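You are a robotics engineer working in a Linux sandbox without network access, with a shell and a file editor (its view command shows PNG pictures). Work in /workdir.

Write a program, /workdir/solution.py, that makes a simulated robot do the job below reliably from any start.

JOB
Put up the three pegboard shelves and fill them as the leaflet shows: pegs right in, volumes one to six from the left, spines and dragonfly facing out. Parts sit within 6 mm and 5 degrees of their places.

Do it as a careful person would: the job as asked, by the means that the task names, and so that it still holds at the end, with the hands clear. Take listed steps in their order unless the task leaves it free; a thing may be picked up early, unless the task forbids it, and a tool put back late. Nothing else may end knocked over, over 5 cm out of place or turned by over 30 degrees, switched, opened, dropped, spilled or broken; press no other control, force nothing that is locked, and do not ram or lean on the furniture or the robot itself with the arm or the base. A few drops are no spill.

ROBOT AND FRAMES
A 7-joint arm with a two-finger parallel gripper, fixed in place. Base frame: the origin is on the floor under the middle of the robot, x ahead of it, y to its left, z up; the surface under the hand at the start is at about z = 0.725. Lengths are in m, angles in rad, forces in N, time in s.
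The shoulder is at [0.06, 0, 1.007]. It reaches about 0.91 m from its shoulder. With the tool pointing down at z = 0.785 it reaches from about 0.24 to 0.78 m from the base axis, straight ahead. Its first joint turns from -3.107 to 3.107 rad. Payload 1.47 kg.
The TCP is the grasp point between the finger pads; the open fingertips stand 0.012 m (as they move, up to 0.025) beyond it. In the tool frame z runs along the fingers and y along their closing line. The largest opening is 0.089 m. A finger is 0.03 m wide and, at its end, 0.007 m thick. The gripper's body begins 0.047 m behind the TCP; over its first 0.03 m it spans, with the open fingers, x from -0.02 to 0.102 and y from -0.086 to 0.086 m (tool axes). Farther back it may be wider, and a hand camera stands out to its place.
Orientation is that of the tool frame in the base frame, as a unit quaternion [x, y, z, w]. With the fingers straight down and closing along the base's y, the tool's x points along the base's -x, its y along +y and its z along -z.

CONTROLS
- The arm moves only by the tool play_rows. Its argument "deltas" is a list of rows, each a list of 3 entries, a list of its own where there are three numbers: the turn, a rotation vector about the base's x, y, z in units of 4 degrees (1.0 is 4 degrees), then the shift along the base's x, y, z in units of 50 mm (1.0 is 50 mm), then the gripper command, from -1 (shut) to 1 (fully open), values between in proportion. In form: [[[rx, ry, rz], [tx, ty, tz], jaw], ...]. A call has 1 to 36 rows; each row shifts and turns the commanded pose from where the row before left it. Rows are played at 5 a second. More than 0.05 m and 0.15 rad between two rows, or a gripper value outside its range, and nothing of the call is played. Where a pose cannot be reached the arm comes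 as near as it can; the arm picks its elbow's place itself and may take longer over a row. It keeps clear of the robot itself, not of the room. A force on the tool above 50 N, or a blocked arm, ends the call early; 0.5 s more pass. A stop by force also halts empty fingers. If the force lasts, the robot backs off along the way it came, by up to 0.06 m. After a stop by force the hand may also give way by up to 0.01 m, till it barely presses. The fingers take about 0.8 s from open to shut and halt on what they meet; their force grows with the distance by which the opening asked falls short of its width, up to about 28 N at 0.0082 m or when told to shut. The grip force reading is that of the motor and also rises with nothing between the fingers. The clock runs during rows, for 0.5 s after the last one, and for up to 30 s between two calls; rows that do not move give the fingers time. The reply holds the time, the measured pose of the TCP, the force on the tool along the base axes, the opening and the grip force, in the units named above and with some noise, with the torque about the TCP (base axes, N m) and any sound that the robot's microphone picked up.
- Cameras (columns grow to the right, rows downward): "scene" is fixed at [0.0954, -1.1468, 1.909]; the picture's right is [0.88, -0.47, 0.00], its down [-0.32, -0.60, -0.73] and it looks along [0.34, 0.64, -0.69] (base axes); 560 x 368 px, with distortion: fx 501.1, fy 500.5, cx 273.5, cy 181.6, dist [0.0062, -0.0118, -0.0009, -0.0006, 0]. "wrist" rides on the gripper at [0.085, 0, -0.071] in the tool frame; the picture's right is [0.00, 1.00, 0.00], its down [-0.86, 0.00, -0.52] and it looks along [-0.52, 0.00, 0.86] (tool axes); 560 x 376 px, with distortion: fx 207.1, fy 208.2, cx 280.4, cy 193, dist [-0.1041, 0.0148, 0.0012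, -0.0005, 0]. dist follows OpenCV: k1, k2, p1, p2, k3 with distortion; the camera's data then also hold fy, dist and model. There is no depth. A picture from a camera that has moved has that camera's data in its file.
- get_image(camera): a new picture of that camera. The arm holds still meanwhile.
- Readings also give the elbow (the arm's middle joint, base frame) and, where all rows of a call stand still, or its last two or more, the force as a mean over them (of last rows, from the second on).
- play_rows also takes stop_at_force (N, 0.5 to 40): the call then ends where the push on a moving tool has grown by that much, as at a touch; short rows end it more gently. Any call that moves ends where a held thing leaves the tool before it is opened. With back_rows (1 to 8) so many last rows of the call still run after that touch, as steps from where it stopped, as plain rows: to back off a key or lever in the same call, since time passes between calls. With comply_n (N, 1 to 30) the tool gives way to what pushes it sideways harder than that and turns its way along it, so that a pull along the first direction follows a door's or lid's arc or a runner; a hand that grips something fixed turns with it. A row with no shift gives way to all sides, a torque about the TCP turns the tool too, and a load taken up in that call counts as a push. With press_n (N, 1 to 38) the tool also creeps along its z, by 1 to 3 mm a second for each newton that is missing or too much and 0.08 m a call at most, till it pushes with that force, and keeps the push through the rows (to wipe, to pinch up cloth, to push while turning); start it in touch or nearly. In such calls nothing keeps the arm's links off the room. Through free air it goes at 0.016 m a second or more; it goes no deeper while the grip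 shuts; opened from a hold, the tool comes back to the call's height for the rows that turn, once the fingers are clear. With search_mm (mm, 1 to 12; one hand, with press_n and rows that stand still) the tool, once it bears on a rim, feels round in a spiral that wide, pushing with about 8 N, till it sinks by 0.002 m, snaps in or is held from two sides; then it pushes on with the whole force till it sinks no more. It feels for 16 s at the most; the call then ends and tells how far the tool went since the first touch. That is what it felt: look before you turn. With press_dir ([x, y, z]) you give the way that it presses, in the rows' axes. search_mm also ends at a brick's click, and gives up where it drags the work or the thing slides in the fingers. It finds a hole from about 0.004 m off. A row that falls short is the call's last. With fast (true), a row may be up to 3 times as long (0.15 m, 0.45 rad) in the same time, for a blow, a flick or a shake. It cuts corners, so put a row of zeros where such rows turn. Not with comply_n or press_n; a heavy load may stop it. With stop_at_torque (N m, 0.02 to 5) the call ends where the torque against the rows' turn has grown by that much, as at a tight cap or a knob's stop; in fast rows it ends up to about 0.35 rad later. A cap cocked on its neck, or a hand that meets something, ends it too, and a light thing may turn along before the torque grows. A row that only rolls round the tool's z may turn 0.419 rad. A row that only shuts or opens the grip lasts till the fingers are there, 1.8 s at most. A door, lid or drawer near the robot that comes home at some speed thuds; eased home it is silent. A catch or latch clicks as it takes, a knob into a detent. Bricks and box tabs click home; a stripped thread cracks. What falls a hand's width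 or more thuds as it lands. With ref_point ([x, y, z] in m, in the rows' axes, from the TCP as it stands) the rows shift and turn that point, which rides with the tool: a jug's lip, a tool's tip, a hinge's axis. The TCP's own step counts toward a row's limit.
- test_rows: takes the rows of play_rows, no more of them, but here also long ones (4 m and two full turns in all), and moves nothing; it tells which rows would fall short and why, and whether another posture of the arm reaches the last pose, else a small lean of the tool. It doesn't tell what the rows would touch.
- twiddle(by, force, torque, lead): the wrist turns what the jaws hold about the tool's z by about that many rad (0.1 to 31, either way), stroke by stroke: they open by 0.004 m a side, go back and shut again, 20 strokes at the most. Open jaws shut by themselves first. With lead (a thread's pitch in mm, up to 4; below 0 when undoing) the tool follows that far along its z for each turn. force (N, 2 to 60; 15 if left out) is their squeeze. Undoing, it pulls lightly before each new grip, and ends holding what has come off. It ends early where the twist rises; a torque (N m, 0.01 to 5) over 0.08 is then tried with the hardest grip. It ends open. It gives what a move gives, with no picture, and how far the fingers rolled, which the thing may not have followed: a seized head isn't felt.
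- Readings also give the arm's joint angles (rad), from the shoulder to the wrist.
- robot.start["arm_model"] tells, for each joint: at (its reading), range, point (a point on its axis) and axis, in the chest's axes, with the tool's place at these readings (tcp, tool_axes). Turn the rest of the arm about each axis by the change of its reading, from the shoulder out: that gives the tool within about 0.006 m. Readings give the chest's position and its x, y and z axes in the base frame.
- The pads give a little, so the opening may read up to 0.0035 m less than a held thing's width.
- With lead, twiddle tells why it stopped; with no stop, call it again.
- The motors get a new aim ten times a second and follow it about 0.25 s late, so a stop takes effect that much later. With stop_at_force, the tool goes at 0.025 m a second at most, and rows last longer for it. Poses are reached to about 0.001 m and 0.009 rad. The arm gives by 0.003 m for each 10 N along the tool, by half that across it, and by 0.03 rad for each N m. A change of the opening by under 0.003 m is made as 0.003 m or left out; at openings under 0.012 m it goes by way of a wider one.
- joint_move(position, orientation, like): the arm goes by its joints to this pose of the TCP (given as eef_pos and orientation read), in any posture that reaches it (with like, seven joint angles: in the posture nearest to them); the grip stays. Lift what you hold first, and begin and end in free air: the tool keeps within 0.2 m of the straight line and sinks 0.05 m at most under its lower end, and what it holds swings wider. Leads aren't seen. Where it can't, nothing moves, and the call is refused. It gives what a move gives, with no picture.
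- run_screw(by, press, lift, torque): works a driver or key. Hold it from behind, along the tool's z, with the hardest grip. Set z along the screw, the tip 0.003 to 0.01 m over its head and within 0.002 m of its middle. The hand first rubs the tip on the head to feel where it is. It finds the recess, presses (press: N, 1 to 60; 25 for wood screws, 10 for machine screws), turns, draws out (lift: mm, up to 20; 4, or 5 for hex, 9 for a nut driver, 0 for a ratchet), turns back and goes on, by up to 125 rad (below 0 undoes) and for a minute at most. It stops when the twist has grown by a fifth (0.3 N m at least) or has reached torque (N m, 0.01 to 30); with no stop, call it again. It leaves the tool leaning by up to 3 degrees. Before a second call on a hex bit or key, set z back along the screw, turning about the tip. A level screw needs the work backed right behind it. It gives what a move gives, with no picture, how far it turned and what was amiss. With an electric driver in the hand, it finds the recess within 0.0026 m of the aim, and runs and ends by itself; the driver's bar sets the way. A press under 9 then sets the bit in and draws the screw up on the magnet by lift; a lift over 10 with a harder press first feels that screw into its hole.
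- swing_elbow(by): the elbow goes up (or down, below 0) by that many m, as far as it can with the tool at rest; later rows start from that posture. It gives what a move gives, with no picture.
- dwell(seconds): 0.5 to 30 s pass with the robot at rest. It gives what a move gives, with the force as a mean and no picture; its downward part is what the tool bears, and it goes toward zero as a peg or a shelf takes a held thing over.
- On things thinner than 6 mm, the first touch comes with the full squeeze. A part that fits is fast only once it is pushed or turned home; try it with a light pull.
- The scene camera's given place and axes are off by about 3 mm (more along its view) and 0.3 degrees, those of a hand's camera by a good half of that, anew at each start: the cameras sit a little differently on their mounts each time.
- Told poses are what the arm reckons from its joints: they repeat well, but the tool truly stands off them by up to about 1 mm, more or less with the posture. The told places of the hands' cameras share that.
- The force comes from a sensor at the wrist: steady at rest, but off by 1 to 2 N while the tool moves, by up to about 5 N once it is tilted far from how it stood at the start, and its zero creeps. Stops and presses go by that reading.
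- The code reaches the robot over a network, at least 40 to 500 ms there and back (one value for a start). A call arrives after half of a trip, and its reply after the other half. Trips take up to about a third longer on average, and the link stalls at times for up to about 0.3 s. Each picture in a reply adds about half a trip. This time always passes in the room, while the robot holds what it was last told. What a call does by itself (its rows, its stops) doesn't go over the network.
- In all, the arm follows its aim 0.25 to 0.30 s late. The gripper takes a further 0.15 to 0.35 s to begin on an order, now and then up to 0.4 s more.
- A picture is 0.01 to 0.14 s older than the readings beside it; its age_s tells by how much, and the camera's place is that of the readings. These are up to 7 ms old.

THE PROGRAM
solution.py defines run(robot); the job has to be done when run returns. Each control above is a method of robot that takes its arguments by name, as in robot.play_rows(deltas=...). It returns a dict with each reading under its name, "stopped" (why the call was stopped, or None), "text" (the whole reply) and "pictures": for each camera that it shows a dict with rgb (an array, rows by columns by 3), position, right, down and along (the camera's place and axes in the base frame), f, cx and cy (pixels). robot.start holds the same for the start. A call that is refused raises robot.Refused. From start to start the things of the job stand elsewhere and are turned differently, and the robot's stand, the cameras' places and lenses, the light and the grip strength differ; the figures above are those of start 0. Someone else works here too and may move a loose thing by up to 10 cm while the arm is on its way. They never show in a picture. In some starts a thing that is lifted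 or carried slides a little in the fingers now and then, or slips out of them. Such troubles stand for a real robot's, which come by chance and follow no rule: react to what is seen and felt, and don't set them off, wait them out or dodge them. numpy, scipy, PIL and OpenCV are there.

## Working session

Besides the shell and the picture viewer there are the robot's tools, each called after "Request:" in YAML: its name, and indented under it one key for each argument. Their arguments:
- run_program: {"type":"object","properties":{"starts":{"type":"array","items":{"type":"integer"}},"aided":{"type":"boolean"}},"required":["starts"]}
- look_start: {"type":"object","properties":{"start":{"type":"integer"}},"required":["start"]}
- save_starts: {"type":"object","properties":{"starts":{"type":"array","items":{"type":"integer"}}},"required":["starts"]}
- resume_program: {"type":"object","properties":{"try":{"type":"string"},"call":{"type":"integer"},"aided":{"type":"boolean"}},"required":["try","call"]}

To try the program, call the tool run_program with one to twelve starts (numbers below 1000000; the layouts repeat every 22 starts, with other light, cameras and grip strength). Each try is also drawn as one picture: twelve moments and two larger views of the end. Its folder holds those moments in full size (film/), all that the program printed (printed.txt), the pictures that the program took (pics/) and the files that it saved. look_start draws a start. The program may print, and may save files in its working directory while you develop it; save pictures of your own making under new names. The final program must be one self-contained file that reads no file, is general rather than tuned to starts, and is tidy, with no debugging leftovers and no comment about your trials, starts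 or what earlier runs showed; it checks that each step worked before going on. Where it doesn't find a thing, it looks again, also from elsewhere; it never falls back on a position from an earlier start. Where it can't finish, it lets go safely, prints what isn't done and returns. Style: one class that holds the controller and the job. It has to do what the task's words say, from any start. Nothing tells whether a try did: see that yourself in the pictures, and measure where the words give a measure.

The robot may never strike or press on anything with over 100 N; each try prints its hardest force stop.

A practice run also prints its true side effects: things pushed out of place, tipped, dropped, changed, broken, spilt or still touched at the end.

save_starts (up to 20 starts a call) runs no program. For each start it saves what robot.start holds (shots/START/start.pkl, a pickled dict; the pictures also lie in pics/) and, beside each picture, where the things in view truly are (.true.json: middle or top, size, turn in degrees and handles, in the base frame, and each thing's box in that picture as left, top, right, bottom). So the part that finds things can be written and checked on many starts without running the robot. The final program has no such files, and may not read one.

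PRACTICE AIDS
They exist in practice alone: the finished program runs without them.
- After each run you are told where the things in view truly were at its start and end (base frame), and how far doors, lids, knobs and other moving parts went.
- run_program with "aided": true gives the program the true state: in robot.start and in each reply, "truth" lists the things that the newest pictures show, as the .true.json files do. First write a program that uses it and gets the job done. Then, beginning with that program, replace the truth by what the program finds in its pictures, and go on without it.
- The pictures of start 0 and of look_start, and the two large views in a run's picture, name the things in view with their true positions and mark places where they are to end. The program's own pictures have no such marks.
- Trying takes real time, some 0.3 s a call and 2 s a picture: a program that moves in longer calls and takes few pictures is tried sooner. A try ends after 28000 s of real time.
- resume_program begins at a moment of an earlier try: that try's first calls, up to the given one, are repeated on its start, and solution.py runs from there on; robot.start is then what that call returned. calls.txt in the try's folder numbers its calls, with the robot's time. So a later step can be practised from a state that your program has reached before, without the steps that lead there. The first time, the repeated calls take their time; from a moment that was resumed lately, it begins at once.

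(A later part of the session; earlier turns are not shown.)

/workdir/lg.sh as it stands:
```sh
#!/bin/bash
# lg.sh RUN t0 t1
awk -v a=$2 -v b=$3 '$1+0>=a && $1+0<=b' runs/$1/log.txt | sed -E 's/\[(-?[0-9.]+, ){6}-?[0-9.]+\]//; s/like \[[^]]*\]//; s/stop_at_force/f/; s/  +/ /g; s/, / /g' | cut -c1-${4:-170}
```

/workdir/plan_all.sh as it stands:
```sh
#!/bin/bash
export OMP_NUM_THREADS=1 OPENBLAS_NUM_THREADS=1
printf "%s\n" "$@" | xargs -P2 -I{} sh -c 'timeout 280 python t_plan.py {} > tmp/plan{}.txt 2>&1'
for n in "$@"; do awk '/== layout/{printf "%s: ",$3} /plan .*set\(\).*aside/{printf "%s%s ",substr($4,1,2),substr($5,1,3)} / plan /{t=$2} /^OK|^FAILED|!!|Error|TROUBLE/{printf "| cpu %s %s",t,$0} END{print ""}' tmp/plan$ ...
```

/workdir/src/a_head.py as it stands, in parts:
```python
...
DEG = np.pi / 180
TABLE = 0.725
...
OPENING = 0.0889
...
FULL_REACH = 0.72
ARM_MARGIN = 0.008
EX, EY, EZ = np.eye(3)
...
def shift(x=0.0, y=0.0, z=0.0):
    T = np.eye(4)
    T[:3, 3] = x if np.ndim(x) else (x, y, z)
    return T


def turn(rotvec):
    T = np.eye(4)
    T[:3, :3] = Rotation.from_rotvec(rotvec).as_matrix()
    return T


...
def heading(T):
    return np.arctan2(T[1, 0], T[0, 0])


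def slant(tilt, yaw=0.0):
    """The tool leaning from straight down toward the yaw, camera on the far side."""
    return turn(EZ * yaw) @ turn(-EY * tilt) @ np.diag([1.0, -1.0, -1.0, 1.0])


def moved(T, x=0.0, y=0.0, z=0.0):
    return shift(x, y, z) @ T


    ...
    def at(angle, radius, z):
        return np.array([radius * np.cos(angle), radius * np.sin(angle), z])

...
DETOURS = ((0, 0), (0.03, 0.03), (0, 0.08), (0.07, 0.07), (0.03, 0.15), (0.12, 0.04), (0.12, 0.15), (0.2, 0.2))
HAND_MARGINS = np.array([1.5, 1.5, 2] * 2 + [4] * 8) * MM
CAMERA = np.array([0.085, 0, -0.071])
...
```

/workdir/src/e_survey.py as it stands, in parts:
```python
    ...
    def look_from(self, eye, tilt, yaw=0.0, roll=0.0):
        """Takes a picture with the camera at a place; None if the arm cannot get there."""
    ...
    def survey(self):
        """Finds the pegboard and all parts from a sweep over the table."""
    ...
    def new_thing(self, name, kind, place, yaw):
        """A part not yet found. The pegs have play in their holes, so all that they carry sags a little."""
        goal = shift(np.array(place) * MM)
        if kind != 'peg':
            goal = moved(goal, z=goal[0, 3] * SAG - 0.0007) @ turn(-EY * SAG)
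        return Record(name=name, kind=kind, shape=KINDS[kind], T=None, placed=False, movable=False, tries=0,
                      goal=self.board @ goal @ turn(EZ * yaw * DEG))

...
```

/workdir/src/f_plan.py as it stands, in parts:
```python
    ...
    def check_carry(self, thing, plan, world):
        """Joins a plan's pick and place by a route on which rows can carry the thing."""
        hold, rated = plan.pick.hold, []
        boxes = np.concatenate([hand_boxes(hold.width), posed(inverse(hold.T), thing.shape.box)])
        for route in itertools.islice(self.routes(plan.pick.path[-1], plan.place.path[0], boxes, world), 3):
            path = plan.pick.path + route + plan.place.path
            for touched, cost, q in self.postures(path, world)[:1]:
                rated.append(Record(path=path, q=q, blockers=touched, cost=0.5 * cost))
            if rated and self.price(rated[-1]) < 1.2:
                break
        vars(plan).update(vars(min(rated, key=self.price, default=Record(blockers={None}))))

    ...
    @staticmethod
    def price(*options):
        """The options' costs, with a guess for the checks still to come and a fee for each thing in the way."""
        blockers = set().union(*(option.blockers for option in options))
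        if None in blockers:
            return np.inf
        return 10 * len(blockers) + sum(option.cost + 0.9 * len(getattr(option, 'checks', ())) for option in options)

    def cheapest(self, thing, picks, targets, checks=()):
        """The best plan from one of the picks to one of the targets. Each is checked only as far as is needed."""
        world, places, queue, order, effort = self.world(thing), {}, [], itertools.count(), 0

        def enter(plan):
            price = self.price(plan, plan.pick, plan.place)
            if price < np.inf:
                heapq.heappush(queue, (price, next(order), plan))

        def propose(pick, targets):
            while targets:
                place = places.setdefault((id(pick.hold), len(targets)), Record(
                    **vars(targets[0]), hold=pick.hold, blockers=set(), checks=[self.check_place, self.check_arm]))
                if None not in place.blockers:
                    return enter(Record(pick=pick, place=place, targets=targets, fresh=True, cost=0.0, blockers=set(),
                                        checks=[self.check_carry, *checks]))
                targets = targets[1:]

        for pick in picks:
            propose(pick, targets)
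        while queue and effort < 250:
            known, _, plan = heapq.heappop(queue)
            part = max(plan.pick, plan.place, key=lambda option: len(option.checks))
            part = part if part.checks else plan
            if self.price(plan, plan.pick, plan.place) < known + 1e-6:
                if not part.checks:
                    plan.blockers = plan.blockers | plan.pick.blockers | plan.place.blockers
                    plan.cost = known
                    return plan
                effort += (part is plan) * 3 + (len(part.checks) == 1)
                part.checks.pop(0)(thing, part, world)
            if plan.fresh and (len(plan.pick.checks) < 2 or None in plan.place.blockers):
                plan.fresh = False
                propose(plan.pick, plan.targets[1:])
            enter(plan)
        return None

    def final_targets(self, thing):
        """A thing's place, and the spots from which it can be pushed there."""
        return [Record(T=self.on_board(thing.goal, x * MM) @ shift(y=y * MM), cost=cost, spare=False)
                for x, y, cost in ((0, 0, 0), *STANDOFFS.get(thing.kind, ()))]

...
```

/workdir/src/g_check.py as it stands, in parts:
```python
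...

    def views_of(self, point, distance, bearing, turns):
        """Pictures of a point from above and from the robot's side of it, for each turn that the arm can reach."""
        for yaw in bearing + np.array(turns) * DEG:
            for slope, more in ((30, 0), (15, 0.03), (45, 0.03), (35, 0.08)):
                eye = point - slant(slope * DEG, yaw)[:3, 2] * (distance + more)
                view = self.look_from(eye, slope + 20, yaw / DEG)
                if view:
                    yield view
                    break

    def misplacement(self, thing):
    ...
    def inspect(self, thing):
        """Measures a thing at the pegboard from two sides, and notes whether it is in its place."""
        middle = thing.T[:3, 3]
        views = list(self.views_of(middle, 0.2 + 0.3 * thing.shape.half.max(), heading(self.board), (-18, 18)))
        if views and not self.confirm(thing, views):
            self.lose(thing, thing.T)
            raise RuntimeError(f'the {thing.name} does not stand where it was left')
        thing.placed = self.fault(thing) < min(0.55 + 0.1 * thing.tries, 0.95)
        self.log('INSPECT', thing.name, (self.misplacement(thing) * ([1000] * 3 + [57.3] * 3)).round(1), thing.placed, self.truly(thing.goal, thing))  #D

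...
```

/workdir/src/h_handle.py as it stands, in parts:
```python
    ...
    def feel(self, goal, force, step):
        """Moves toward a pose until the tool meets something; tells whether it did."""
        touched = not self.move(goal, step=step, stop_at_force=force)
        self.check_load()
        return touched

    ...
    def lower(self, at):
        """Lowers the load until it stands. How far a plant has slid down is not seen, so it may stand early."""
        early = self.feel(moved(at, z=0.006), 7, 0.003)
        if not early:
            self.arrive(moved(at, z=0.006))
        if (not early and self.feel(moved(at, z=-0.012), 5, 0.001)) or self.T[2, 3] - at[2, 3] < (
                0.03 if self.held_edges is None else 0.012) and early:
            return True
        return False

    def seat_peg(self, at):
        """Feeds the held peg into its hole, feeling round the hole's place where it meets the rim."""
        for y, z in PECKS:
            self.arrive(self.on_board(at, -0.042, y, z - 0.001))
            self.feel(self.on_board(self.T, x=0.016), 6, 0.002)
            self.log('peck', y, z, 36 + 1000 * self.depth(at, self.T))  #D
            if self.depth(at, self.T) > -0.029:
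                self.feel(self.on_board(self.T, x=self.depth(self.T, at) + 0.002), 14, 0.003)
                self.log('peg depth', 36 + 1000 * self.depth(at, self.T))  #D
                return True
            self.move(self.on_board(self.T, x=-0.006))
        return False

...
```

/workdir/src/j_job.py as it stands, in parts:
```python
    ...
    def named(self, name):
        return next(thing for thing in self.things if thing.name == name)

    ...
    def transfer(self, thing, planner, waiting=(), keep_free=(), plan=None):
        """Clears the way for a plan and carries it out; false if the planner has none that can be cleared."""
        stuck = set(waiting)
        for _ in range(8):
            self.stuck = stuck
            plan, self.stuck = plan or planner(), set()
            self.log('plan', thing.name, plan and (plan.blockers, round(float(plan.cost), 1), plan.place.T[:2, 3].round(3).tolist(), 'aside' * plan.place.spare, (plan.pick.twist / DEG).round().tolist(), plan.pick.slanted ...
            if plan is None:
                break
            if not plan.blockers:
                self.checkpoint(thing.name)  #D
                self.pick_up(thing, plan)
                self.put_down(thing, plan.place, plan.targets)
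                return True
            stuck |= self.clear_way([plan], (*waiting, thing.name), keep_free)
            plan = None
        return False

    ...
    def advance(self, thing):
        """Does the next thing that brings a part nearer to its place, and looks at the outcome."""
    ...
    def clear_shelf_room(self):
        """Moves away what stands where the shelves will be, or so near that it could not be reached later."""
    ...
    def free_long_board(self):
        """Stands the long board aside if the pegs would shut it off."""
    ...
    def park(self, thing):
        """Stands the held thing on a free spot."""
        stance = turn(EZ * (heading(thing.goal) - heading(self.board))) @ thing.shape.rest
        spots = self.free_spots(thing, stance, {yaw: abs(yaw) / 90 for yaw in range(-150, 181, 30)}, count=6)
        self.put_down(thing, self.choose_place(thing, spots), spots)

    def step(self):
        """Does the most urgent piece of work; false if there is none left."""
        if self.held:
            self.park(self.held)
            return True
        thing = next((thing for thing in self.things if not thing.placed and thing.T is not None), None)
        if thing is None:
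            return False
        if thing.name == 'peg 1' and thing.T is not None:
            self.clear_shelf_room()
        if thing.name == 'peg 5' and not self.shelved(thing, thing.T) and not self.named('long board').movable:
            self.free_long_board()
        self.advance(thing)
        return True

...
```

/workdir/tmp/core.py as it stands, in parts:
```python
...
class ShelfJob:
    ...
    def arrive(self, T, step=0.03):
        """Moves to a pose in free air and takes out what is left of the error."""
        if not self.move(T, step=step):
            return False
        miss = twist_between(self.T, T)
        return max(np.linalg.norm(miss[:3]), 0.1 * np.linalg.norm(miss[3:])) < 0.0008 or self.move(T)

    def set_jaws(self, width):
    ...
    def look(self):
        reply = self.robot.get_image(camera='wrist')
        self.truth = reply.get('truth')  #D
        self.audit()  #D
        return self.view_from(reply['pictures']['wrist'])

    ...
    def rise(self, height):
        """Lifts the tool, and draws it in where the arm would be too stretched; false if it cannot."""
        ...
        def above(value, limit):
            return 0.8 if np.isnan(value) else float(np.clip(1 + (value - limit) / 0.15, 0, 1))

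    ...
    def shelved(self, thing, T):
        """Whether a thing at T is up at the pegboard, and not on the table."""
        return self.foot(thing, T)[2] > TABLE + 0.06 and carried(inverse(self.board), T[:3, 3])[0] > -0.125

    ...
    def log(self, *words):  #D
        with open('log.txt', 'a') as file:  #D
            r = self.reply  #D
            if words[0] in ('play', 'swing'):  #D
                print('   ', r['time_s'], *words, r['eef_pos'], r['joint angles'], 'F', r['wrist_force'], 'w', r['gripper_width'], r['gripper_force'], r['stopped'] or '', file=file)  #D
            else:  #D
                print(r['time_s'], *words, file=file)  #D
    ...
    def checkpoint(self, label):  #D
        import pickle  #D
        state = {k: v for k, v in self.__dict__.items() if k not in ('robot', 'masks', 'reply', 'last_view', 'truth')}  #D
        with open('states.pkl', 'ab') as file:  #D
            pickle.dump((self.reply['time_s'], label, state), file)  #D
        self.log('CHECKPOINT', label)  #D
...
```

```bash
cd /workdir && python - <<'E'
p='src/f_plan.py'; s=open(p).read()
s=s.replace('''        """Joins a plan's pick and place by a route on which rows can carry the thing."""
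        hold, rated = plan.pick.hold, []
''','''        """Joins a plan's pick and place by a route on which rows can carry the thing, or at a fee by joint moves."""
        hold, rated = plan.pick.hold, [Record(path=plan.pick.path, q=plan.pick.q, blockers=set(), cost=9.0)]
''')
s=s.replace("""            if rated and self.price(rated[-1]) < 1.2:
                break
        vars(plan).update(vars(min(rated, key=self.price, default=Record(blockers={None}))))""","""            if self.price(rated[-1]) < 1.2:
                break
        vars(plan).update(vars(min(rated, key=self.price)))""")
s=s.replace("def price(*options):","def price(*options, guess=0.9):").replace("option.cost + 0.9 * len(","option.cost + guess * len(")
a=s.index("    def cheapest"); b=s.index("    def final_targets")
s=s[:a]+'''    def cheapest(self, thing, picks, targets, checks=()):
        """The best plan from one of the picks to one of the targets.

        Each is checked only as far as is needed, and the longer that takes, the more those count that are nearly checked.
        """
        world, places, queue, order, effort = self.world(thing), {}, [], itertools.count(), 0

        def price(plan):
            return self.price(plan, plan.pick, plan.place, guess=0.9 * (1 + effort // 50))

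        def enter(plan):
            if price(plan) < np.inf:
                heapq.heappush(queue, (price(plan), next(order), plan))

        def propose(pick, targets):
            while targets:
                place = places.setdefault((id(pick.hold), len(targets)), Record(
                    **vars(targets[0]), hold=pick.hold, blockers=set(), checks=[self.check_place, self.check_arm]))
                if None not in place.blockers:
                    return enter(Record(pick=pick, place=place, targets=targets, fresh=True, cost=0.0, blockers=set(),
                                        checks=[self.check_carry, *checks]))
                targets = targets[1:]

        for pick in picks:
            propose(pick, targets)
        while queue and effort < 400:
            known, _, plan = heapq.heappop(queue)
            part = max(plan.pick, plan.place, key=lambda option: len(option.checks))
            part = part if part.checks else plan
            if price(plan) < known + 1e-6:
                if not part.checks:
                    plan.blockers = plan.blockers | plan.pick.blockers | plan.place.blockers
                    plan.cost = known
                    return plan
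                effort += (part is plan) * 3 + (len(part.checks) == 1)
                part.checks.pop(0)(thing, part, world)
            if plan.fresh and (len(plan.pick.checks) < 2 or None in plan.place.blockers):
                plan.fresh = False
                propose(plan.pick, plan.targets[1:])
            enter(plan)
        return None

'''+s[b:]
open(p,'w').write(s)
p='src/j_job.py'; s=open(p).read()
s=s.replace("round(plan.pick.opening - plan.pick.hold.width, 3)","round(float(plan.pick.opening - plan.pick.hold.width), 3)")
open(p,'w').write(s)
E
./plan_all.sh 6 16 13 18
```

```text
6: vo4 vo1 vo6 va | cpu 9 !!jointmove vase| cpu 9 !!jointmove vase| cpu 9 !!jointmove vase| cpu 9 !!jointmove vasepl vo3 loboa fr vo5 leboo | cpu 53 OK 1141 643
16: vo6 leboo | cpu 9 !!jointmove left bookend| cpu 9 !!jointmove left bookend| cpu 9 !!jointmove left bookend| cpu 9 !!jointmove left bookendvo1 vo3 riboo loboa vo5 vo3 fr | cpu 52 OK 1106 626
13: vo3 vo5 pl vo1 fr | cpu 46 OK 985 557
18: vo1 vo3 vo6 pl va loboa vo5 riboo | cpu 41 OK 1083 607
```

```bash
cd /workdir && python - <<'E'
p='src/g_check.py'; s=open(p).read()
s=s.replace('''    def views_of(self, point, distance, bearing, turns):
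        """Pictures of a point from above and from the robot's side of it, for each turn that the arm can reach."""
        for yaw in bearing + np.array(turns) * DEG:
            for slope, more in ((30, 0), (15, 0.03), (45, 0.03), (35, 0.08)):
                eye = point - slant(slope * DEG, yaw)[:3, 2] * (distance + more)
                view = self.look_from(eye, slope + 20, yaw / DEG)
                if view:
                    yield view
                    break
''','''    def views_of(self, point, distance, sides, bearing=None):
        """Pictures of a point from each side (degrees round it and from above), or as near to that as the arm gets."""
        bearing, views = np.arctan2(point[1], point[0]) if bearing is None else bearing, []
        for side, slope in sides:
            for share, lower, more in ((1, 0, 0), (1, 15, 0.03), (0.5, 0, 0.05), (0.5, 25, 0.08)):
                yaw = bearing + side * share * DEG
                eye = point - slant((slope + lower) * DEG, yaw)[:3, 2] * (distance + more)
                view = self.look_from(eye, slope + lower + 20, yaw / DEG)
                if view:
                    views.append(view)
                    break
        return views
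''')
s=s.replace("views = list(self.views_of(middle, 0.2 + 0.3 * thing.shape.half.max(), heading(self.board), (-18, 18)))","views = self.views_of(middle, 0.2 + 0.3 * thing.shape.half.max(), ((-18, 30), (18, 30)), heading(self.board))")
open(p,'w').write(s)

p='src/h_handle.py'; s=open(p).read()
a=s.index("        early = self.feel(moved(at, z=0.006)"); b=s.index("    def seat_peg")
s=s[:a]+'''        above = moved(at, z=0.006)
        if self.feel(above, 7, 0.003):
            return self.T[2, 3] - at[2, 3] < (0.03 if self.held_edges is None else 0.012)
        self.arrive(above)
        return self.feel(moved(at, z=-0.012), 5, 0.001)

'''+s[b:]
open(p,'w').write(s)

p='src/j_job.py'; s=open(p).read()
a=s.index("    def step(self)")
s=s[:a]+'''    def seek(self, thing):
        spot = np.r_[thing.last[:2, 3], TABLE + 0.02]
        self.set_jaws(OPENING)
        self.log('SEEK', thing.name, spot.round(3))  #D
        self.views_of(spot, 0.36, SEARCH_SIDES)
        self.checkpoint('sought ' + thing.name)  #D
        thing.setbacks = 99

    def step(self):
        """Does the most urgent piece of work; false if there is none left."""
        open_things = [thing for thing in self.things if not thing.placed and thing.setbacks < SETBACKS]
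        lost = [thing for thing in open_things if thing.T is None]
        if not (self.held or open_things):
            return False
        thing = self.held or (lost + open_things)[0]
        thing.setbacks += 1
        if self.held:
            self.park(thing)
        elif lost:
            self.seek(thing)
        else:
            if thing.name == 'peg 1':
                self.clear_shelf_room()
            if thing.name == 'peg 5' and not self.shelved(thing, thing.T) and not self.named('long board').movable:
                self.free_long_board()
            self.advance(thing)
        return thing.setbacks < 200

    def work(self):
        self.survey()
        while True:
            try:
                if not self.step():
                    break
            except RuntimeError as trouble:
                print(trouble)
                self.log('TROUBLE', trouble)  #D
                self.look()  #D
                self.rise(0.04)
                if self.held and self.held.setbacks > SETBACKS + 2:
                    break
        print('not done:', [thing.name for thing in self.things if not thing.placed])
'''
open(p,'w').write(s)
p='src/e_survey.py'; s=open(p).read()
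s=s.replace("movable=False, tries=0,\n                      goal=self.board @ goal @ turn(EZ * yaw * DEG))","movable=False, tries=0,\n                      setbacks=0, last=shift(0.5), goal=self.board @ goal @ turn(EZ * yaw * DEG))")
open(p,'w').write(s)
p='src/a_head.py'; s=open(p).read()
s=s.replace("HAND_MARGINS =","""# From where a spot is looked at for something lost: degrees round it and from above.
SEARCH_SIDES = ((-55, 35), (-55, 12), (0, 5), (55, 12), (55, 35), (0, 40))
SETBACKS = 8
HAND_MARGINS =""")
s=s.replace("ARM_MARGIN = 0.008","ARM_MARGIN = 0.008")
open(p,'w').write(s)
E
./plan_all.sh 0 19; python build.py
```

```text
0: leboo vo1 vo2 pl vo3 vo5 fr va | cpu 51 OK 1090 608
19: vo1 vo5 leboo vo3 riboo | cpu 37 !!jointmove volume 6| cpu 37 !!jointmove volume 6| cpu 45 OK 989 561
1906 lines
```

Request:
run_program:
  starts: [2,6,16]
  aided: true

```text
start 2: the program ran to its end; ended at 730 s after 377 calls; force stops 1, the hardest at 67 N; side effects: shelf peg4 is still touched; picture: runs/018_start2/film.png
truly, at the start (base frame, m): oak peg middle [0.55, 0.158, 0.746], turned -90.0 degrees; oak peg middle [0.55, 0.112, 0.746], turned -90.0 degrees; short walnut board middle [0.54, -0.175, 0.783], turned 0.0 degrees; oak peg middle [0.55, 0.062, 0.746], turned -90.0 degrees; oak peg middle [0.55, 0.012, 0.746], turned -90.0 degrees; long walnut board middle [0.66, -0.28, 0.783], turned -90.0 degrees; oak peg middle [0.55, -0.038, 0.746], turned -90.0 degrees; oak peg middle [0.55, -0.092, 0.746], turned -90.0 degrees; short walnut board middle [0.54, -0.245, 0.783], turned 0.0 degrees; blue pocket volume middle [0.694, 0.321, 0.79], turned -86.0 degrees; green pocket volume middle [0.65, 0.499, 0.79], turned -111.0 degrees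; red pocket volume middle [0.616, 0.208, 0.79], turned -99.0 degrees; cream pocket volume middle [0.578, 0.336, 0.79], turned -90.0 degrees; teal pocket volume middle [0.616, 0.263, 0.79], turned -103.0 degrees; brown pocket volume middle [0.718, 0.397, 0.79], turned -110.0 degrees; small black bookend middle [0.495, 0.269, 0.765], turned 100.0 degrees
truly, at the end (base frame, m): oak peg middle [0.777, 0.331, 0.888], turned -90.0 degrees; oak peg middle [0.777, 0.25, 0.888], turned -91.0 degrees; short walnut board middle [0.541, -0.175, 0.783], turned 0.0 degrees; oak peg middle [0.777, 0.17, 0.808], turned -90.0 degrees; oak peg middle [0.551, 0.011, 1.338], turned -90.0 degrees; long walnut board middle [0.66, -0.28, 0.783], turned -90.0 degrees; oak peg middle [0.55, -0.038, 0.746], turned -90.0 degrees; oak peg middle [0.55, -0.092, 0.746], turned -90.0 degrees; short walnut board middle [0.54, -0.245, 0.783], turned 0.0 degrees; blue pocket volume middle [0.374, -0.508, 0.79], turned -148.0 degrees; green pocket volume middle [0.65, 0.499, 0.79], turned -111.0 degrees; red pocket volume middle [0.255, -0.391, 0.79], turned -154.0 degrees; cream pocket volume middle [0.578, 0.336, 0.79], turned -90.0 degrees; teal pocket volume middle [0.616, 0.263, 0.79], turned -102.0 degrees; brown pocket volume middle [0.255, -0.57, 0.79], turned -161.0 degrees; small black bookend middle [0.495, 0.269, 0.765], turned 100.0 degrees
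the peg 1 is not in its hole
the peg 2 is not in its hole
the peg 3 is not in its hole
the peg 4 cannot be put there as it is held
the peg 4 cannot be put there as it is held
the peg 4 cannot be put there as it is held
the peg 4 cannot be put there as it is held
the peg 4 cannot be put there as it is held
the peg 4 cannot be put there as it is held
the peg 4 cannot be put there as it is held
the peg 4 cannot be put there as it is held
the peg 4 cannot be put there as it is held
the peg 4 cannot be put there as it is held
the peg 4 cannot be put there as it is held
not done: ['peg 1', 'peg 2', 'peg 3', 'peg 4', 'peg 5', 'peg 6', 'long board', 'left board', 'right board', 'left bookend', 'volume 1', 'volume 2', 'volume 3', 'volume 4', 'volume 5', 'volume 6', 'right bookend', 'plant', 'frame', 'vase']

start 6: the program crashed; ended at 177 s after 82 calls; force stops 0; side effects: none; picture: runs/018_start6/film.png
truly, at the start (base frame, m): oak peg middle [0.55, 0.058, 0.746], turned -90.0 degrees; oak peg middle [0.55, 0.012, 0.746], turned -90.0 degrees; short walnut board middle [0.54, -0.275, 0.783], turned 0.0 degrees; oak peg middle [0.55, -0.038, 0.746], turned -90.0 degrees; oak peg middle [0.55, -0.088, 0.746], turned -90.0 degrees; long walnut board middle [0.66, -0.38, 0.783], turned -90.0 degrees; oak peg middle [0.55, -0.138, 0.746], turned -90.0 degrees; oak peg middle [0.55, -0.192, 0.746], turned -90.0 degrees; short walnut board middle [0.54, -0.345, 0.783], turned 0.0 degrees; blue pocket volume middle [0.625, 0.219, 0.79], turned -92.0 degrees; green pocket volume middle [0.698, 0.403, 0.79], turned -79.0 degrees; red pocket volume middle [0.622, 0.116, 0.79], turned -85.0 degrees; cream pocket volume middle [0.73, 0.216, 0.79],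 turned -120.0 degrees; teal pocket volume middle [0.617, 0.17, 0.79], turned -84.0 degrees; brown pocket volume middle [0.602, 0.295, 0.79], turned -77.0 degrees; small black bookend middle [0.361, 0.209, 0.765], turned 38.0 degrees
truly, at the end (base frame, m): oak peg middle [0.55, 0.058, 0.746], turned -90.0 degrees; oak peg middle [0.55, 0.012, 0.746], turned -90.0 degrees; short walnut board middle [0.54, -0.275, 0.783], turned 0.0 degrees; oak peg middle [0.55, -0.038, 0.746], turned -90.0 degrees; oak peg middle [0.55, -0.088, 0.746], turned -90.0 degrees; long walnut board middle [0.66, -0.38, 0.783], turned -90.0 degrees; oak peg middle [0.55, -0.138, 0.746], turned -90.0 degrees; oak peg middle [0.55, -0.192, 0.746], turned -90.0 degrees; short walnut board middle [0.54, -0.345, 0.783], turned 0.0 degrees; blue pocket volume middle [0.625, 0.219, 0.79], turned -92.0 degrees; green pocket volume middle [0.698, 0.403, 0.79], turned -79.0 degrees; red pocket volume middle [0.622, 0.116, 0.79], turned -85.0 degrees; cream pocket volume middle [0.387, -0.466, 0.79], turned -143.0 degrees; teal pocket volume middle [0.617, 0.17, 0.79], turned -84.0 degrees; brown pocket volume middle [0.602, 0.295, 0.79], turned -77.0 degrees; small black bookend middle [0.361, 0.209, 0.765], turned 38.0 degrees
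the volume 4 slipped out of the fingers
Traceback (most recent call last):
  File "solution.py", line 1906, in run
    ShelfJob(robot).work()
    ~~~~~~~~~~~~~~~~~~~~^^
  File "solution.py", line 1855, in work
    if not self.step():
           ~~~~~~~~~^^
  File "solution.py", line 1845, in step
    self.clear_shelf_room()
    ~~~~~~~~~~~~~~~~~~~~~^^
  File "solution.py", line 1804, in clear_shelf_room
    gap = box_gaps(posed(thing.T, thing.shape.box), room, 0.15).min() if thing.movable else 1
                   ~~~~~^^^^^^^^^^^^^^^^^^^^^^^^^^
  File "solution.py", line 105, in posed
    T = T[..., None, :, :]
        ~^^^^^^^^^^^^^^^^^
TypeError: 'NoneType' object is not subscriptable

start 16: the program crashed; ended at 617 s after 414 calls; force stops 0; side effects: none; picture: runs/018_start16/film.png
truly, at the start (base frame, m): oak peg middle [0.55, 0.058, 0.746], turned -90.0 degrees; oak peg middle [0.55, 0.012, 0.746], turned -90.0 degrees; short walnut board middle [0.54, -0.275, 0.783], turned 0.0 degrees; oak peg middle [0.55, -0.038, 0.746], turned -90.0 degrees; oak peg middle [0.55, -0.088, 0.746], turned -90.0 degrees; long walnut board middle [0.66, -0.38, 0.783], turned -90.0 degrees; oak peg middle [0.55, -0.138, 0.746], turned -90.0 degrees; oak peg middle [0.55, -0.192, 0.746], turned -90.0 degrees; short walnut board middle [0.54, -0.345, 0.783], turned 0.0 degrees; blue pocket volume middle [0.632, 0.204, 0.79], turned -87.0 degrees; green pocket volume middle [0.511, 0.37, 0.79], turned -56.0 degrees; red pocket volume middle [0.707, -0.018, 0.79], turned -59.0 degrees; cream pocket volume middle [0.586, 0.252, 0.79], turned -89.0 degrees; teal pocket volume middle [0.608, 0.151, 0.79], turned -95.0 degrees; brown pocket volume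 middle [0.717, 0.267, 0.79], turned -102.0 degrees; small black bookend middle [0.844, 0.334, 0.765], turned 55.0 degrees
truly, at the end (base frame, m): oak peg middle [0.723, 0.232, 0.735], turned -89.0 degrees; oak peg middle [0.777, 0.15, 0.888], turned -90.0 degrees; short walnut board middle [0.54, -0.275, 0.783], turned 0.0 degrees; oak peg middle [0.777, 0.07, 0.808], turned -90.0 degrees; oak peg middle [0.777, -0.171, 0.808], turned -90.0 degrees; long walnut board middle [0.66, -0.38, 0.783], turned -90.0 degrees; oak peg middle [0.55, -0.138, 0.746], turned -90.0 degrees; oak peg middle [0.55, -0.192, 0.746], turned -90.0 degrees; short walnut board middle [0.54, -0.345, 0.783], turned 0.0 degrees; blue pocket volume middle [0.35, -0.525, 0.79], turned -151.0 degrees; green pocket volume middle [0.511, 0.37, 0.79], turned -56.0 degrees; cream pocket volume middle [0.407, -0.49, 0.79], turned -145.0 degrees; teal pocket volume middle [0.608, 0.151, 0.79], turned -95.0 degrees; brown pocket volume middle [0.285, -0.547, 0.79], turned -158.0 degrees; small black bookend middle [0.62, 0.321, 0.765], turned 118.0 degrees; small black bookend middle [0.314, -0.372, 0.765], turned -145.0 degrees
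the peg 1 is not in its hole
the peg 2 is not in its hole
the peg 3 is not in its hole
the peg 4 is not in its hole
Traceback (most recent call last):
  File "solution.py", line 1906, in run
    ShelfJob(robot).work()
    ~~~~~~~~~~~~~~~~~~~~^^
  File "solution.py", line 1855, in work
    if not self.step():
           ~~~~~~~~~^^
  File "solution.py", line 1847, in step
    self.free_long_board()
    ~~~~~~~~~~~~~~~~~~~~^^
  File "solution.py", line 1814, in free_long_board
    plans = [self.plan_final(peg) for peg in pegs if not peg.placed]
             ~~~~~~~~~~~~~~~^^^^^
  File "solution.py", line 1401, in plan_final
    return self.cheapest(thing, self.picks(thing, True), self.final_targets(thing))
                                ~~~~~~~~~~^^^^^^^^^^^^^
  File "solution.py", line 1254, in picks
    floor = self.foot(thing, thing.T)[2] if self.shelved(thing, thing.T) and thing.kind != 'peg' else TABLE
                                            ~~~~~~~~~~~~^^^^^^^^^^^^^^^^
  File "solution.py", line 1213, in shelved
    return self.foot(thing, T)[2] > TABLE + 0.06 and carried(inverse(self.board), T[:3, 3])[0] > -0.125
           ~~~~~~~~~^^^^^^^^^^
  File "solution.py", line 1209, in foot
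    return np.r_[T[:2, 3], T[2, 3] + (thing.shape.edges[:, :3] @ T[2, :3]).min()]
                 ~^^^^^^^
TypeError: 'NoneType' object is not subscriptable
```

```bash
cd /workdir && grep -v "^    " runs/018_start2/log.txt | grep -v -e found -e cover | cut -c1-175 | sed -n 2,50p; grep -n "force\b\|above" runs/018_start2/log.txt | grep -v stop_at | head -3 | cut -c1-260
```

```text
90.0 plan volume 1 (set(), 4.6, [0.375, -0.511], 'aside', [0.0, 0.0], False, 0.016, [-0.0, 0.0, 29.0], [0.0, 0.0, -1.0])
90.0 CHECKPOINT volume 1
115.3 refit volume 1 1 0.011 [ 1.5  0.3  0.   0.   0.  -0.1] 0.6 95 [0.03 0.01 0.06] truth blue  [-1.6  1.   0. ] yaw 0 tilt 0
115.3 refit volume 1 1 0.002 [0. 0. 0. 0. 0. 0.] 0.6 95 [0.17 0.08 0.29] truth blue  [-1.6  1.   0. ] yaw 0 tilt 0
115.3 refit volume 1 1 0.022 [ 0.  0.  0.  0.  0. -0.] 0.6 95 [0.02 0.01 0.02] truth blue  [-1.6  1.   0. ] yaw 0 tilt 0
119.5 refit volume 1 2 0.011 [-0.1  0.1  0.   0.   0.   0. ] 0.67 190 [0.02 0.01 0.03] truth blue  [-1.5  0.9  0. ] yaw 0 tilt 0
119.5 refit volume 1 1 0.002 [-0.1  0.   0.   0.   0.   0. ] 0.68 95 [0.1  0.05 0.18] truth blue  [-1.5  0.9  0. ] yaw 0 tilt 0
119.5 refit volume 1 1 0.022 [-0.1  0.   0.   0.   0.  -0. ] 0.67 95 [0.01 0.   0.02] truth blue  [-1.5  0.9  0. ] yaw 0 tilt 0
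131.2 learn volume 1 [1.7 0.1 0. ] 0.38 0.38 truth blue  [-3.2  0.2 -0. ] yaw 0 tilt 0
136.7 AUDIT blue pocket volume [0.678, 0.312, 0.952] -86.0 17 nearest volume 1 [-3.  0. -2.] HELD
136.7 grip volume 1 0.63 0.64 [ 0.  0. -1.  0. -0. -0.] truth blue  [-2.8  0.2 -1.8] yaw 1 tilt 17
145.6 AUDIT blue pocket volume [0.373, -0.508, 0.95] -148.0 0 nearest volume 1 [-2.  4. -6.] HELD
145.6 SLID volume 1 0.35 0.48 [-0.  1. -6. -0. -0. -0.] truth blue  [-1.9  2.8  0. ] yaw 0 tilt 0
150.2 AUDIT blue pocket volume [0.373, -0.507, 0.84] -148.0 0 nearest volume 1 [-2.  4.  0.] HELD
150.2 grip volume 1 0.58 0.58 [-0.  0.  0. -0. -0.  0.] truth blue  [-1.8  3.9  0.1] yaw 0 tilt 0
160.6 released off [ 0.3 -0.3 -0.3  0.  -0.3  0. ]
166.2 refit volume 1 1 0.011 [-1.2  2.5  0.   0.   0.   0.2] 0.5 83 [0.02 0.03 0.07] truth blue  [-0.3  0.9  0. ] yaw 0 tilt 0
166.2 refit volume 1 1 0.002 [ 0.  0.  0.  0.  0. -0.] 0.5 83 [0.11 0.14 0.36] truth blue  [-0.3  0.9  0. ] yaw 0 tilt 0
166.2 refit volume 1 1 0.022 [0. 0. 0. 0. 0. 0.] 0.5 83 [0.01 0.01 0.03] truth blue  [-0.3  0.9  0. ] yaw 0 tilt 0
166.2 plan volume 6 (set(), 3.6, [0.255, -0.571], 'aside', [0.0, 0.0], False, 0.016, [-37.0, 0.0, 34.0], [0.29, -0.11, -0.95])
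166.2 CHECKPOINT volume 6
178.7 refit volume 6 1 0.011 [-0.9 -0.3  0.   0.   0.  -0.1] 0.59 92 [0.03 0.02 0.08] truth brown [0.2 1.3 0. ] yaw 1 tilt 0
178.7 refit volume 6 1 0.002 [-0. -0.  0.  0.  0. -0.] 0.58 92 [0.16 0.1  0.36] truth brown [0.2 1.3 0. ] yaw 1 tilt 0
178.7 refit volume 6 1 0.022 [-0.  0.  0.  0.  0.  0.] 0.58 92 [0.01 0.01 0.03] truth brown [0.2 1.3 0. ] yaw 1 tilt 0
182.0 refit volume 6 2 0.011 [ 0.2  0.   0.   0.   0.  -0. ] 0.61 165 [0.02 0.01 0.04] truth brown [-0.   1.2  0. ] yaw 1 tilt 0
182.0 refit volume 6 1 0.002 [ 0.2 -0.   0.   0.   0.  -0. ] 0.56 73 [0.13 0.07 0.23] truth brown [-0.3  1.3  0. ] yaw 1 tilt 0
182.0 refit volume 6 1 0.022 [-0.8  0.4  0.   0.   0.  -0. ] 0.55 73 [0.01 0.01 0.02] truth brown [0.8 0.9 0. ] yaw 1 tilt 0
194.0 learn volume 6 [-1.1  0.4  0. ] 0.33 0.33 truth brown [ 1.1 -0.1  0. ] yaw 0 tilt 0
199.0 grip volume 6 0.5 0.48 [ 1. -0. -1. -0. -1. -0.] truth brown [ 0.7  0.3 -0.3] yaw 3 tilt 17
210.0 SLID volume 6 0.34 0.48 [ 0. -1.  4. -2. -1. -0.] truth brown [ 0.1  0.3 -3.7] yaw 0 tilt 1
213.4 AUDIT brown pocket volume [0.256, -0.571, 0.836] -161.0 2 nearest volume 6 [ 0. -0. -4.] HELD
213.4 grip volume 6 0.4 0.43 [ 0. -0. -3.  1.  0. -0.] truth brown [ 0.4 -0.3 -3.9] yaw 0 tilt 2
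223.1 released off [-0.5  0.5  3.9  0.  -0.4  0. ]
228.7 refit volume 6 1 0.011 [0.  0.2 0.  0.  0.  0.4] 0.51 73 [0.02 0.03 0.09] truth brown [0.3 0.5 0. ] yaw 0 tilt 0
228.7 refit volume 6 1 0.002 [-0. -0.  0.  0.  0. -0.] 0.51 73 [0.11 0.16 0.41] truth brown [0.3 0.5 0. ] yaw 0 tilt 0
228.7 refit volume 6 1 0.022 [-0. -0.  0.  0.  0.  0.] 0.51 73 [0.01 0.01 0.04] truth brown [0.3 0.5 0. ] yaw 0 tilt 0
228.7 plan plant (set(), 2.5, [0.495, -0.421], 'aside', [0.0, 0.0], False, 0.016, [-0.0, 0.0, 5.0], [0.0, 0.0, -1.0])
228.7 CHECKPOINT plant
237.0 refit plant 1 0.011 [ 1.1 -0.1  0.   0.   0.   0. ] 0.51 55 [0.03 0.02] 
237.0 refit plant 1 0.002 [ 0. -0.  0.  0.  0.  0.] 0.51 55 [0.17 0.13] 
237.0 refit plant 1 0.022 [ 0. -0.  0.  0.  0.  0.] 0.51 55 [0.02 0.01] 
240.7 refit plant 2 0.011 [0.1 0.1 0.  0.  0.  0. ] 0.49 112 [0.02 0.01] 
240.7 refit plant 1 0.002 [0.1 0.1 0.  0.  0.  0. ] 0.41 57 [0.12 0.09] 
240.7 refit plant 1 0.022 [0.  0.1 0.  0.  0.  0. ] 0.41 57 [0.01 0.01] 
273.1 released off [ 1.1  0.2  0.2 -0.2 -0.3  0.1]
278.7 refit plant 1 0.011 [ 2.7 -1.   0.   0.   0.   0. ] 0.5 54 [0.03 0.03] 
278.7 refit plant 1 0.002 [ 0.1 -0.1  0.   0.   0.   0. ] 0.52 54 [0.15 0.15] 
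278.7 refit plant 1 0.022 [ 0.1 -0.1  0.   0.   0.   0. ] 0.52 54 [0.01 0.01] 
278.7 plan peg 1 (set(), 3.7, [0.778, 0.329], '', [0.0, 0.0], False, 0.016, [-17.0, 0.0, 13.0], [0.74, -0.0, -0.67])
422:    668.9 swing like [ 0.3   0.41 -0.77  2.41 -1.8  -0.06 -0.57] off 0.65 [0.5168, -0.2577, 0.8464] [-0.021, 0.22, -0.508, 2.302, -1.967, 0.218, -1.216] F [-0.1, 1.2, 1.6] w 0.0828 0.6 the force on the tool passed its limit at 67 N (the readings are from a
```

```bash
cd /workdir && cat > ev.sh <<'E'
#!/bin/bash
# ev.sh RUN t0 t1 [exclude-regex]: events without moves and refits
awk -v a=$2 -v b=$3 '$1+0>=a && $1+0<=b' runs/$1/log.txt | grep -v -E "^    |refit|CHECKPOINT|found|cover|${4:-zzz}" | sed -E 's/-?0\. /0 /g; s/\. / /g; s/\.\]/]/g; s/, / /g; s/  +/ /g; s/\[ /[/g; s/ \]/]/g; s/set\(\)/-/; s/False//; s/truth//; s/pocket volume//' | cut -c1-${5:-140}
E
chmod +x ev.sh; ./ev.sh 018_start2 278 350; ./lg.sh 018_start2 318 345 | grep -v -e refit | tail -22;  ./ev.sh 018_start2 620 700;  ./lg.sh 018_start2 655 690 | grep -e swing -e play -e refus | cut -c1-150
```

```text
278.7 plan peg 1 (- 3.7 [0.778 0.329] '' [0.0 0.0]  0.016 [-17.0 0.0 13.0] [0.74 -0.0 -0.67])
304.7 learn peg 1 [0.7 0 0] 0.31 0.31  oak p [-0.3 0 1] yaw 0 tilt 90
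309.2 grip peg 1 0.61 0.61 [0 0 -1 0 0 0]  oak p [-0.4 0.2 0.8] yaw 0 tilt 90
312.6 grip peg 1 0.59 0.62 [2 0 -1 0 2 0]  oak p [-0.7 0.4 0.4] yaw 0 tilt 90
315.5 grip peg 1 0.59 0.6 [1 0 -1 0 1 0]  oak p [-1.1 0.4 1.1] yaw 0 tilt 90
321.6 peck 0.0 0.0 9.456895439133572
324.6 peg depth 36.25699492933303
324.6 released off [0.3 1.5 -1.4 -0.2 -0.1 -0.1]
341.1 pushed peg 1 [0.4 2.1 0.2 0.2 0.3 0.1]
344.4 TROUBLE the peg 1 is not in its hole
344.4 AUDIT oak peg [0.777 0.331 0.888] -90.0 92 nearest peg 2 [227 220 142] 
348.8 SEEK peg 1 [0.778 0.33 0.745]
 319.0 play 1 {} [0.7183 0.3295 0.9025] F [0.6 0.5 -1.8] w 0.0189 27.9 
 321.6 play 8 {'f': 6} [0.7339 0.3297 0.9025] F [0.8 0.7 -1.8] w 0.0189 28.0 
321.6 peck 0.0 0.0 9.456895439133572
 324.6 play 10 {'f': 14} [0.7607 0.3305 0.9022] F [-5.1 -1.2 -0.8] w 0.0189 28.1 
324.6 peg depth 36.25699492933303
324.6 released off [ 0.3 1.5 -1.4 -0.2 -0.1 -0.1]
 326.9 play 1 {} [0.7606 0.3303 0.9021] F [0.7 0.4 -1.7] w 0.0315 0.1 
 328.5 play 3 {} [0.7177 0.3279 0.9337] F [0.6 0.8 -1.9] w 0.0315 0.1 
 330.3 play 3 {} [0.6701 0.3294 0.964] F [0.9 0.7 -1.7] w 0.0315 0.1 
 333.8 play 1 {} [0.6704 0.3293 0.964] F [0.9 0.5 -1.6] w 0.0 22.2 
 335.6 play 4 {} [0.5708 0.3293 0.9707] F [1.1 0.7 -1.8] w 0.0 22.4 
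 337.8 play 5 {} [0.6626 0.3309 0.8898] F [1.0 0.6 -1.7] w 0.0 22.2 
 338.9 play 1 {} [0.6622 0.3309 0.891] F [0.8 0.6 -1.7] w 0.0 22.6 
 341.1 play 6 {'f': 15} [0.6751 0.3325 0.8908] F [-7.0 -0.5 -1.0] w 0.0 21.6 
341.1 pushed peg 1 [0.4 2.1 0.2 0.2 0.3 0.1]
 342.3 play 1 {} [0.6654 0.3301 0.8908] F [1.2 0.6 -1.7] w 0.0 23.0 
 344.4 play 5 {} [0.5694 0.3304 0.9705] F [1.0 0.6 -1.7] w 0.0 22.4 
344.4 TROUBLE the peg 1 is not in its hole
344.4 AUDIT oak peg [0.777 0.331 0.888] -90.0 92 nearest peg 2 [227. 220. 142.] 
624.9 learn frame [0 0 0] 0.38 0.38 
629.4 grip frame 0.71 0.7 [0 0 1 0 0 -0] 
637.9 grip frame 0.3 0.33 [1 -1 1 0 0 0] 
641.4 grip frame 0.38 0.39 [1 -1 1 -1 -1 -0] 
651.8 released off [0 -0.2 0.6 -0.1 -0.3 0]
657.5 plan peg 4 (- 5.3 [0.778 -0.071] '' [0.0 0.0]  0.016 [-17.0 0.0 13.0] [0.74 0.0 -0.67])
690.8 learn peg 4 [0 0 0] 0.2 0.2  oak p [0.3 0.2 0] yaw 0 tilt 90
695.4 SLID peg 4 0.34 0.43 [-7 0 15 0 5 -0]  oak p [6.6 1.1 -15.2] yaw 0 tilt 90
695.4 TROUBLE the peg 4 cannot be put there as it is held
695.4 AUDIT oak peg [0.55 0.011 0.899] -90.0 90 nearest peg 4 [7 1 -15] HELD
699.0 TROUBLE the peg 4 cannot be put there as it is held
699.0 AUDIT oak peg [0.55 0.011 0.939] -90.0 90 nearest peg 4 [6 0 -15] HELD
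 655.2 play 4 {} [0.4051 -0.3611 0.843] F [-0.2 0.0 -0.7] w 0.0805 0.0 
 657.5 play 6 {} [0.4048 -0.3611 0.9439] F [0.0 -0.1 -0.6] w 0.0805 0.1 
 666.1 swing off 3.5 [0.5324 -0.3766 1.1919] F [0.6 2.3 -3.3] w 0.0805 0.1 
 668.9 swing off 0.65 [0.5168 -0.2577 0.8464] F [-0.1 1.2 1.6] w 0.0828 0.6 the force on the tool passed its limit at 67 N (the readings are from afte
 672.4 swing off 0.02 [0.5447 -0.093 1.4496] F [1.1 1.8 -2.9] w 0.0805 0.1 
 675.2 swing off 0.06 [0.5337 0.0113 0.9133] F [0.3 0.5 -1.8] w 0.0805 0.0 
 678.1 play 1 {} [0.5324 0.0108 0.9122] F [0.6 0.5 -1.7] w 0.0347 0.1 
 680.5 play 3 {} [0.5332 0.0104 0.824] F [0.5 0.6 -1.6] w 0.0347 0.1 
 682.5 play 1 {} [0.5332 0.0104 0.8239] F [0.5 0.5 -1.7] w 0.0347 0.1 
 686.4 play 13 {'f': 8} [0.5326 0.011 0.7591] F [0.5 0.5 -1.8] w 0.0347 0.0 
 687.6 play 1 {} [0.5325 0.0106 0.7592] F [0.3 0.5 -1.7] w 0.0347 0.1 
 689.4 play 1 {} [0.5325 0.0106 0.7592] F [0.2 0.5 -1.3] w 0.0189 28.8 
```

```bash
cd /workdir && grep -E "^ +66[0-9]" runs/018_start2/log.txt | cut -c1-200; grep -E "^ +657" runs/018_start2/log.txt | cut -c1-200; grep -A1 "joint_move" runs/018_start2/calls.txt | tail -12 | cut -c1-250; ./ev.sh 018_start6 95 150;  ./lg.sh 018_start6 120 150 | grep -e play | cut -c1-170; for s in 2 6 16; do grep -h "swing" runs/018_start$s/log.txt | awk '{for(i=1;i<=NF;i++) if($i=="off") printf "%s ",$(i+1)}'; echo; done
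```

```text
    666.1 swing like [ 0.27  0.39 -0.79  2.16  0.68 -1.08  0.93] off 3.5 [0.5324, -0.3766, 1.1919] [-0.742, -0.11, 0.209, 2.208, -2.494, 0.899, -2.567] F [0.6, 2.3, -3.3] w 0.0805 0.1 
    668.9 swing like [ 0.3   0.41 -0.77  2.41 -1.8  -0.06 -0.57] off 0.65 [0.5168, -0.2577, 0.8464] [-0.021, 0.22, -0.508, 2.302, -1.967, 0.218, -1.216] F [-0.1, 1.2, 1.6] w 0.0828 0.6 the force on th
    657.5 play 6 {} [0.4048, -0.3611, 0.9439] [-1.141, 0.749, 0.661, 1.169, 2.698, -1.363, 0.284] F [0.0, -0.1, -0.6] w 0.0805 0.1 
300 587.2 s joint_move
301 587.7 s get_image
--
312 607.9 s joint_move
313 609.8 s joint_move
314 611.5 s play_rows
--
339 666.1 s joint_move
340 668.9 s joint_move
341 672.4 s joint_move
342 675.2 s joint_move
343 678.1 s play_rows
131.8 learn volume 4 [1.1 -0.7 0] 0.39 0.39  cream [-1.8 1.2 0] yaw 0 tilt 0
136.1 grip volume 4 0.5 0.53 [0 0 -1 1 1 0]  cream [-1.7 1.3 -1.1] yaw 2 tilt 16
144.3 SLID volume 4 0.24 0.34 [-1 1 -1 -3 -2 -0]  cream [0 1.9 1.4] yaw 0 tilt 0
 120.0 play 1 {} [0.7318 0.2134 0.885] F [-0.4 0.1 -0.2] w 0.0381 0.1 
 121.8 play 1 {} [0.7308 0.2151 0.8843] F [-0.4 0.1 0.0] w 0.0381 0.1 
 122.8 play 1 {} [0.7301 0.2157 0.8835] F [-0.8 0.2 0.0] w 0.0381 0.1 
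 126.5 play 13 {'f': 8} [0.7305 0.2152 0.8183] F [-0.3 0.0 0.0] w 0.0381 0.1 
 127.6 play 1 {} [0.7308 0.2152 0.8199] F [-0.4 0.1 -0.1] w 0.0381 0.0 
 128.7 play 1 {} [0.731 0.2151 0.8191] F [-0.3 0.0 0.0] w 0.0381 0.1 
 130.3 play 1 {} [0.7307 0.2153 0.8187] F [-0.2 0.0 0.0] w 0.0219 27.5 
 131.8 play 2 {} [0.7308 0.2153 0.8187] F [-0.3 0.1 0.0] w 0.0219 27.9 
 134.3 play 5 {} [0.7302 0.2159 0.8683] F [-0.1 0.1 -1.6] w 0.0219 27.8 
 136.1 play 4 {} [0.7051 0.2065 0.9804] F [-0.3 -0.1 -1.8] w 0.0219 27.4 
 144.3 play 31 {} [0.406 -0.4909 0.9836] F [-0.5 0.0 -1.6] w 0.0219 28.0 
 147.9 play 6 {} [0.4109 -0.4928 0.8809] F [-0.5 0.8 1.1] w 0.0 21.0 stopped in row 6: the held thing left the tool; the commanded pose is now the measured one
0.01 0.03 0.03 0.04 0.05 0.01 0.11 0.01 0.03 0.03 0.01 0.02 0.05 0.06 0.02 0.05 0.03 0.04 0.05 0.03 0.06 0.04 0.03 0.24 0.01 0.02 0.01 0.05 0.04 0.06 0.04 0.04 0.02 0.04 0.03 0.02 3.5 0.65 0.02 0.06 
0.14 0.02 0.04 0.1 0.01 0.02 0.07 0.06 0.01 0.02 0.05 0.01 0.0 0.02 0.04 0.0 0.01 0.02 0.04 
0.04 0.01 0.04 0.06 0.17 0.01 0.02 0.03 0.05 0.04 0.01 0.02 0.08 0.04 0.01 0.07 0.03 0.03 0.05 0.02 0.03 0.02 0.06 0.14 0.01 0.19 0.09 0.0 0.08 0.16 0.05 0.01 0.01 0.04 0.02 0.01 0.03 0.03 0.07 0.03 0.02 0.03 0.02 0.06 0.09 0.13 0.04 
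```

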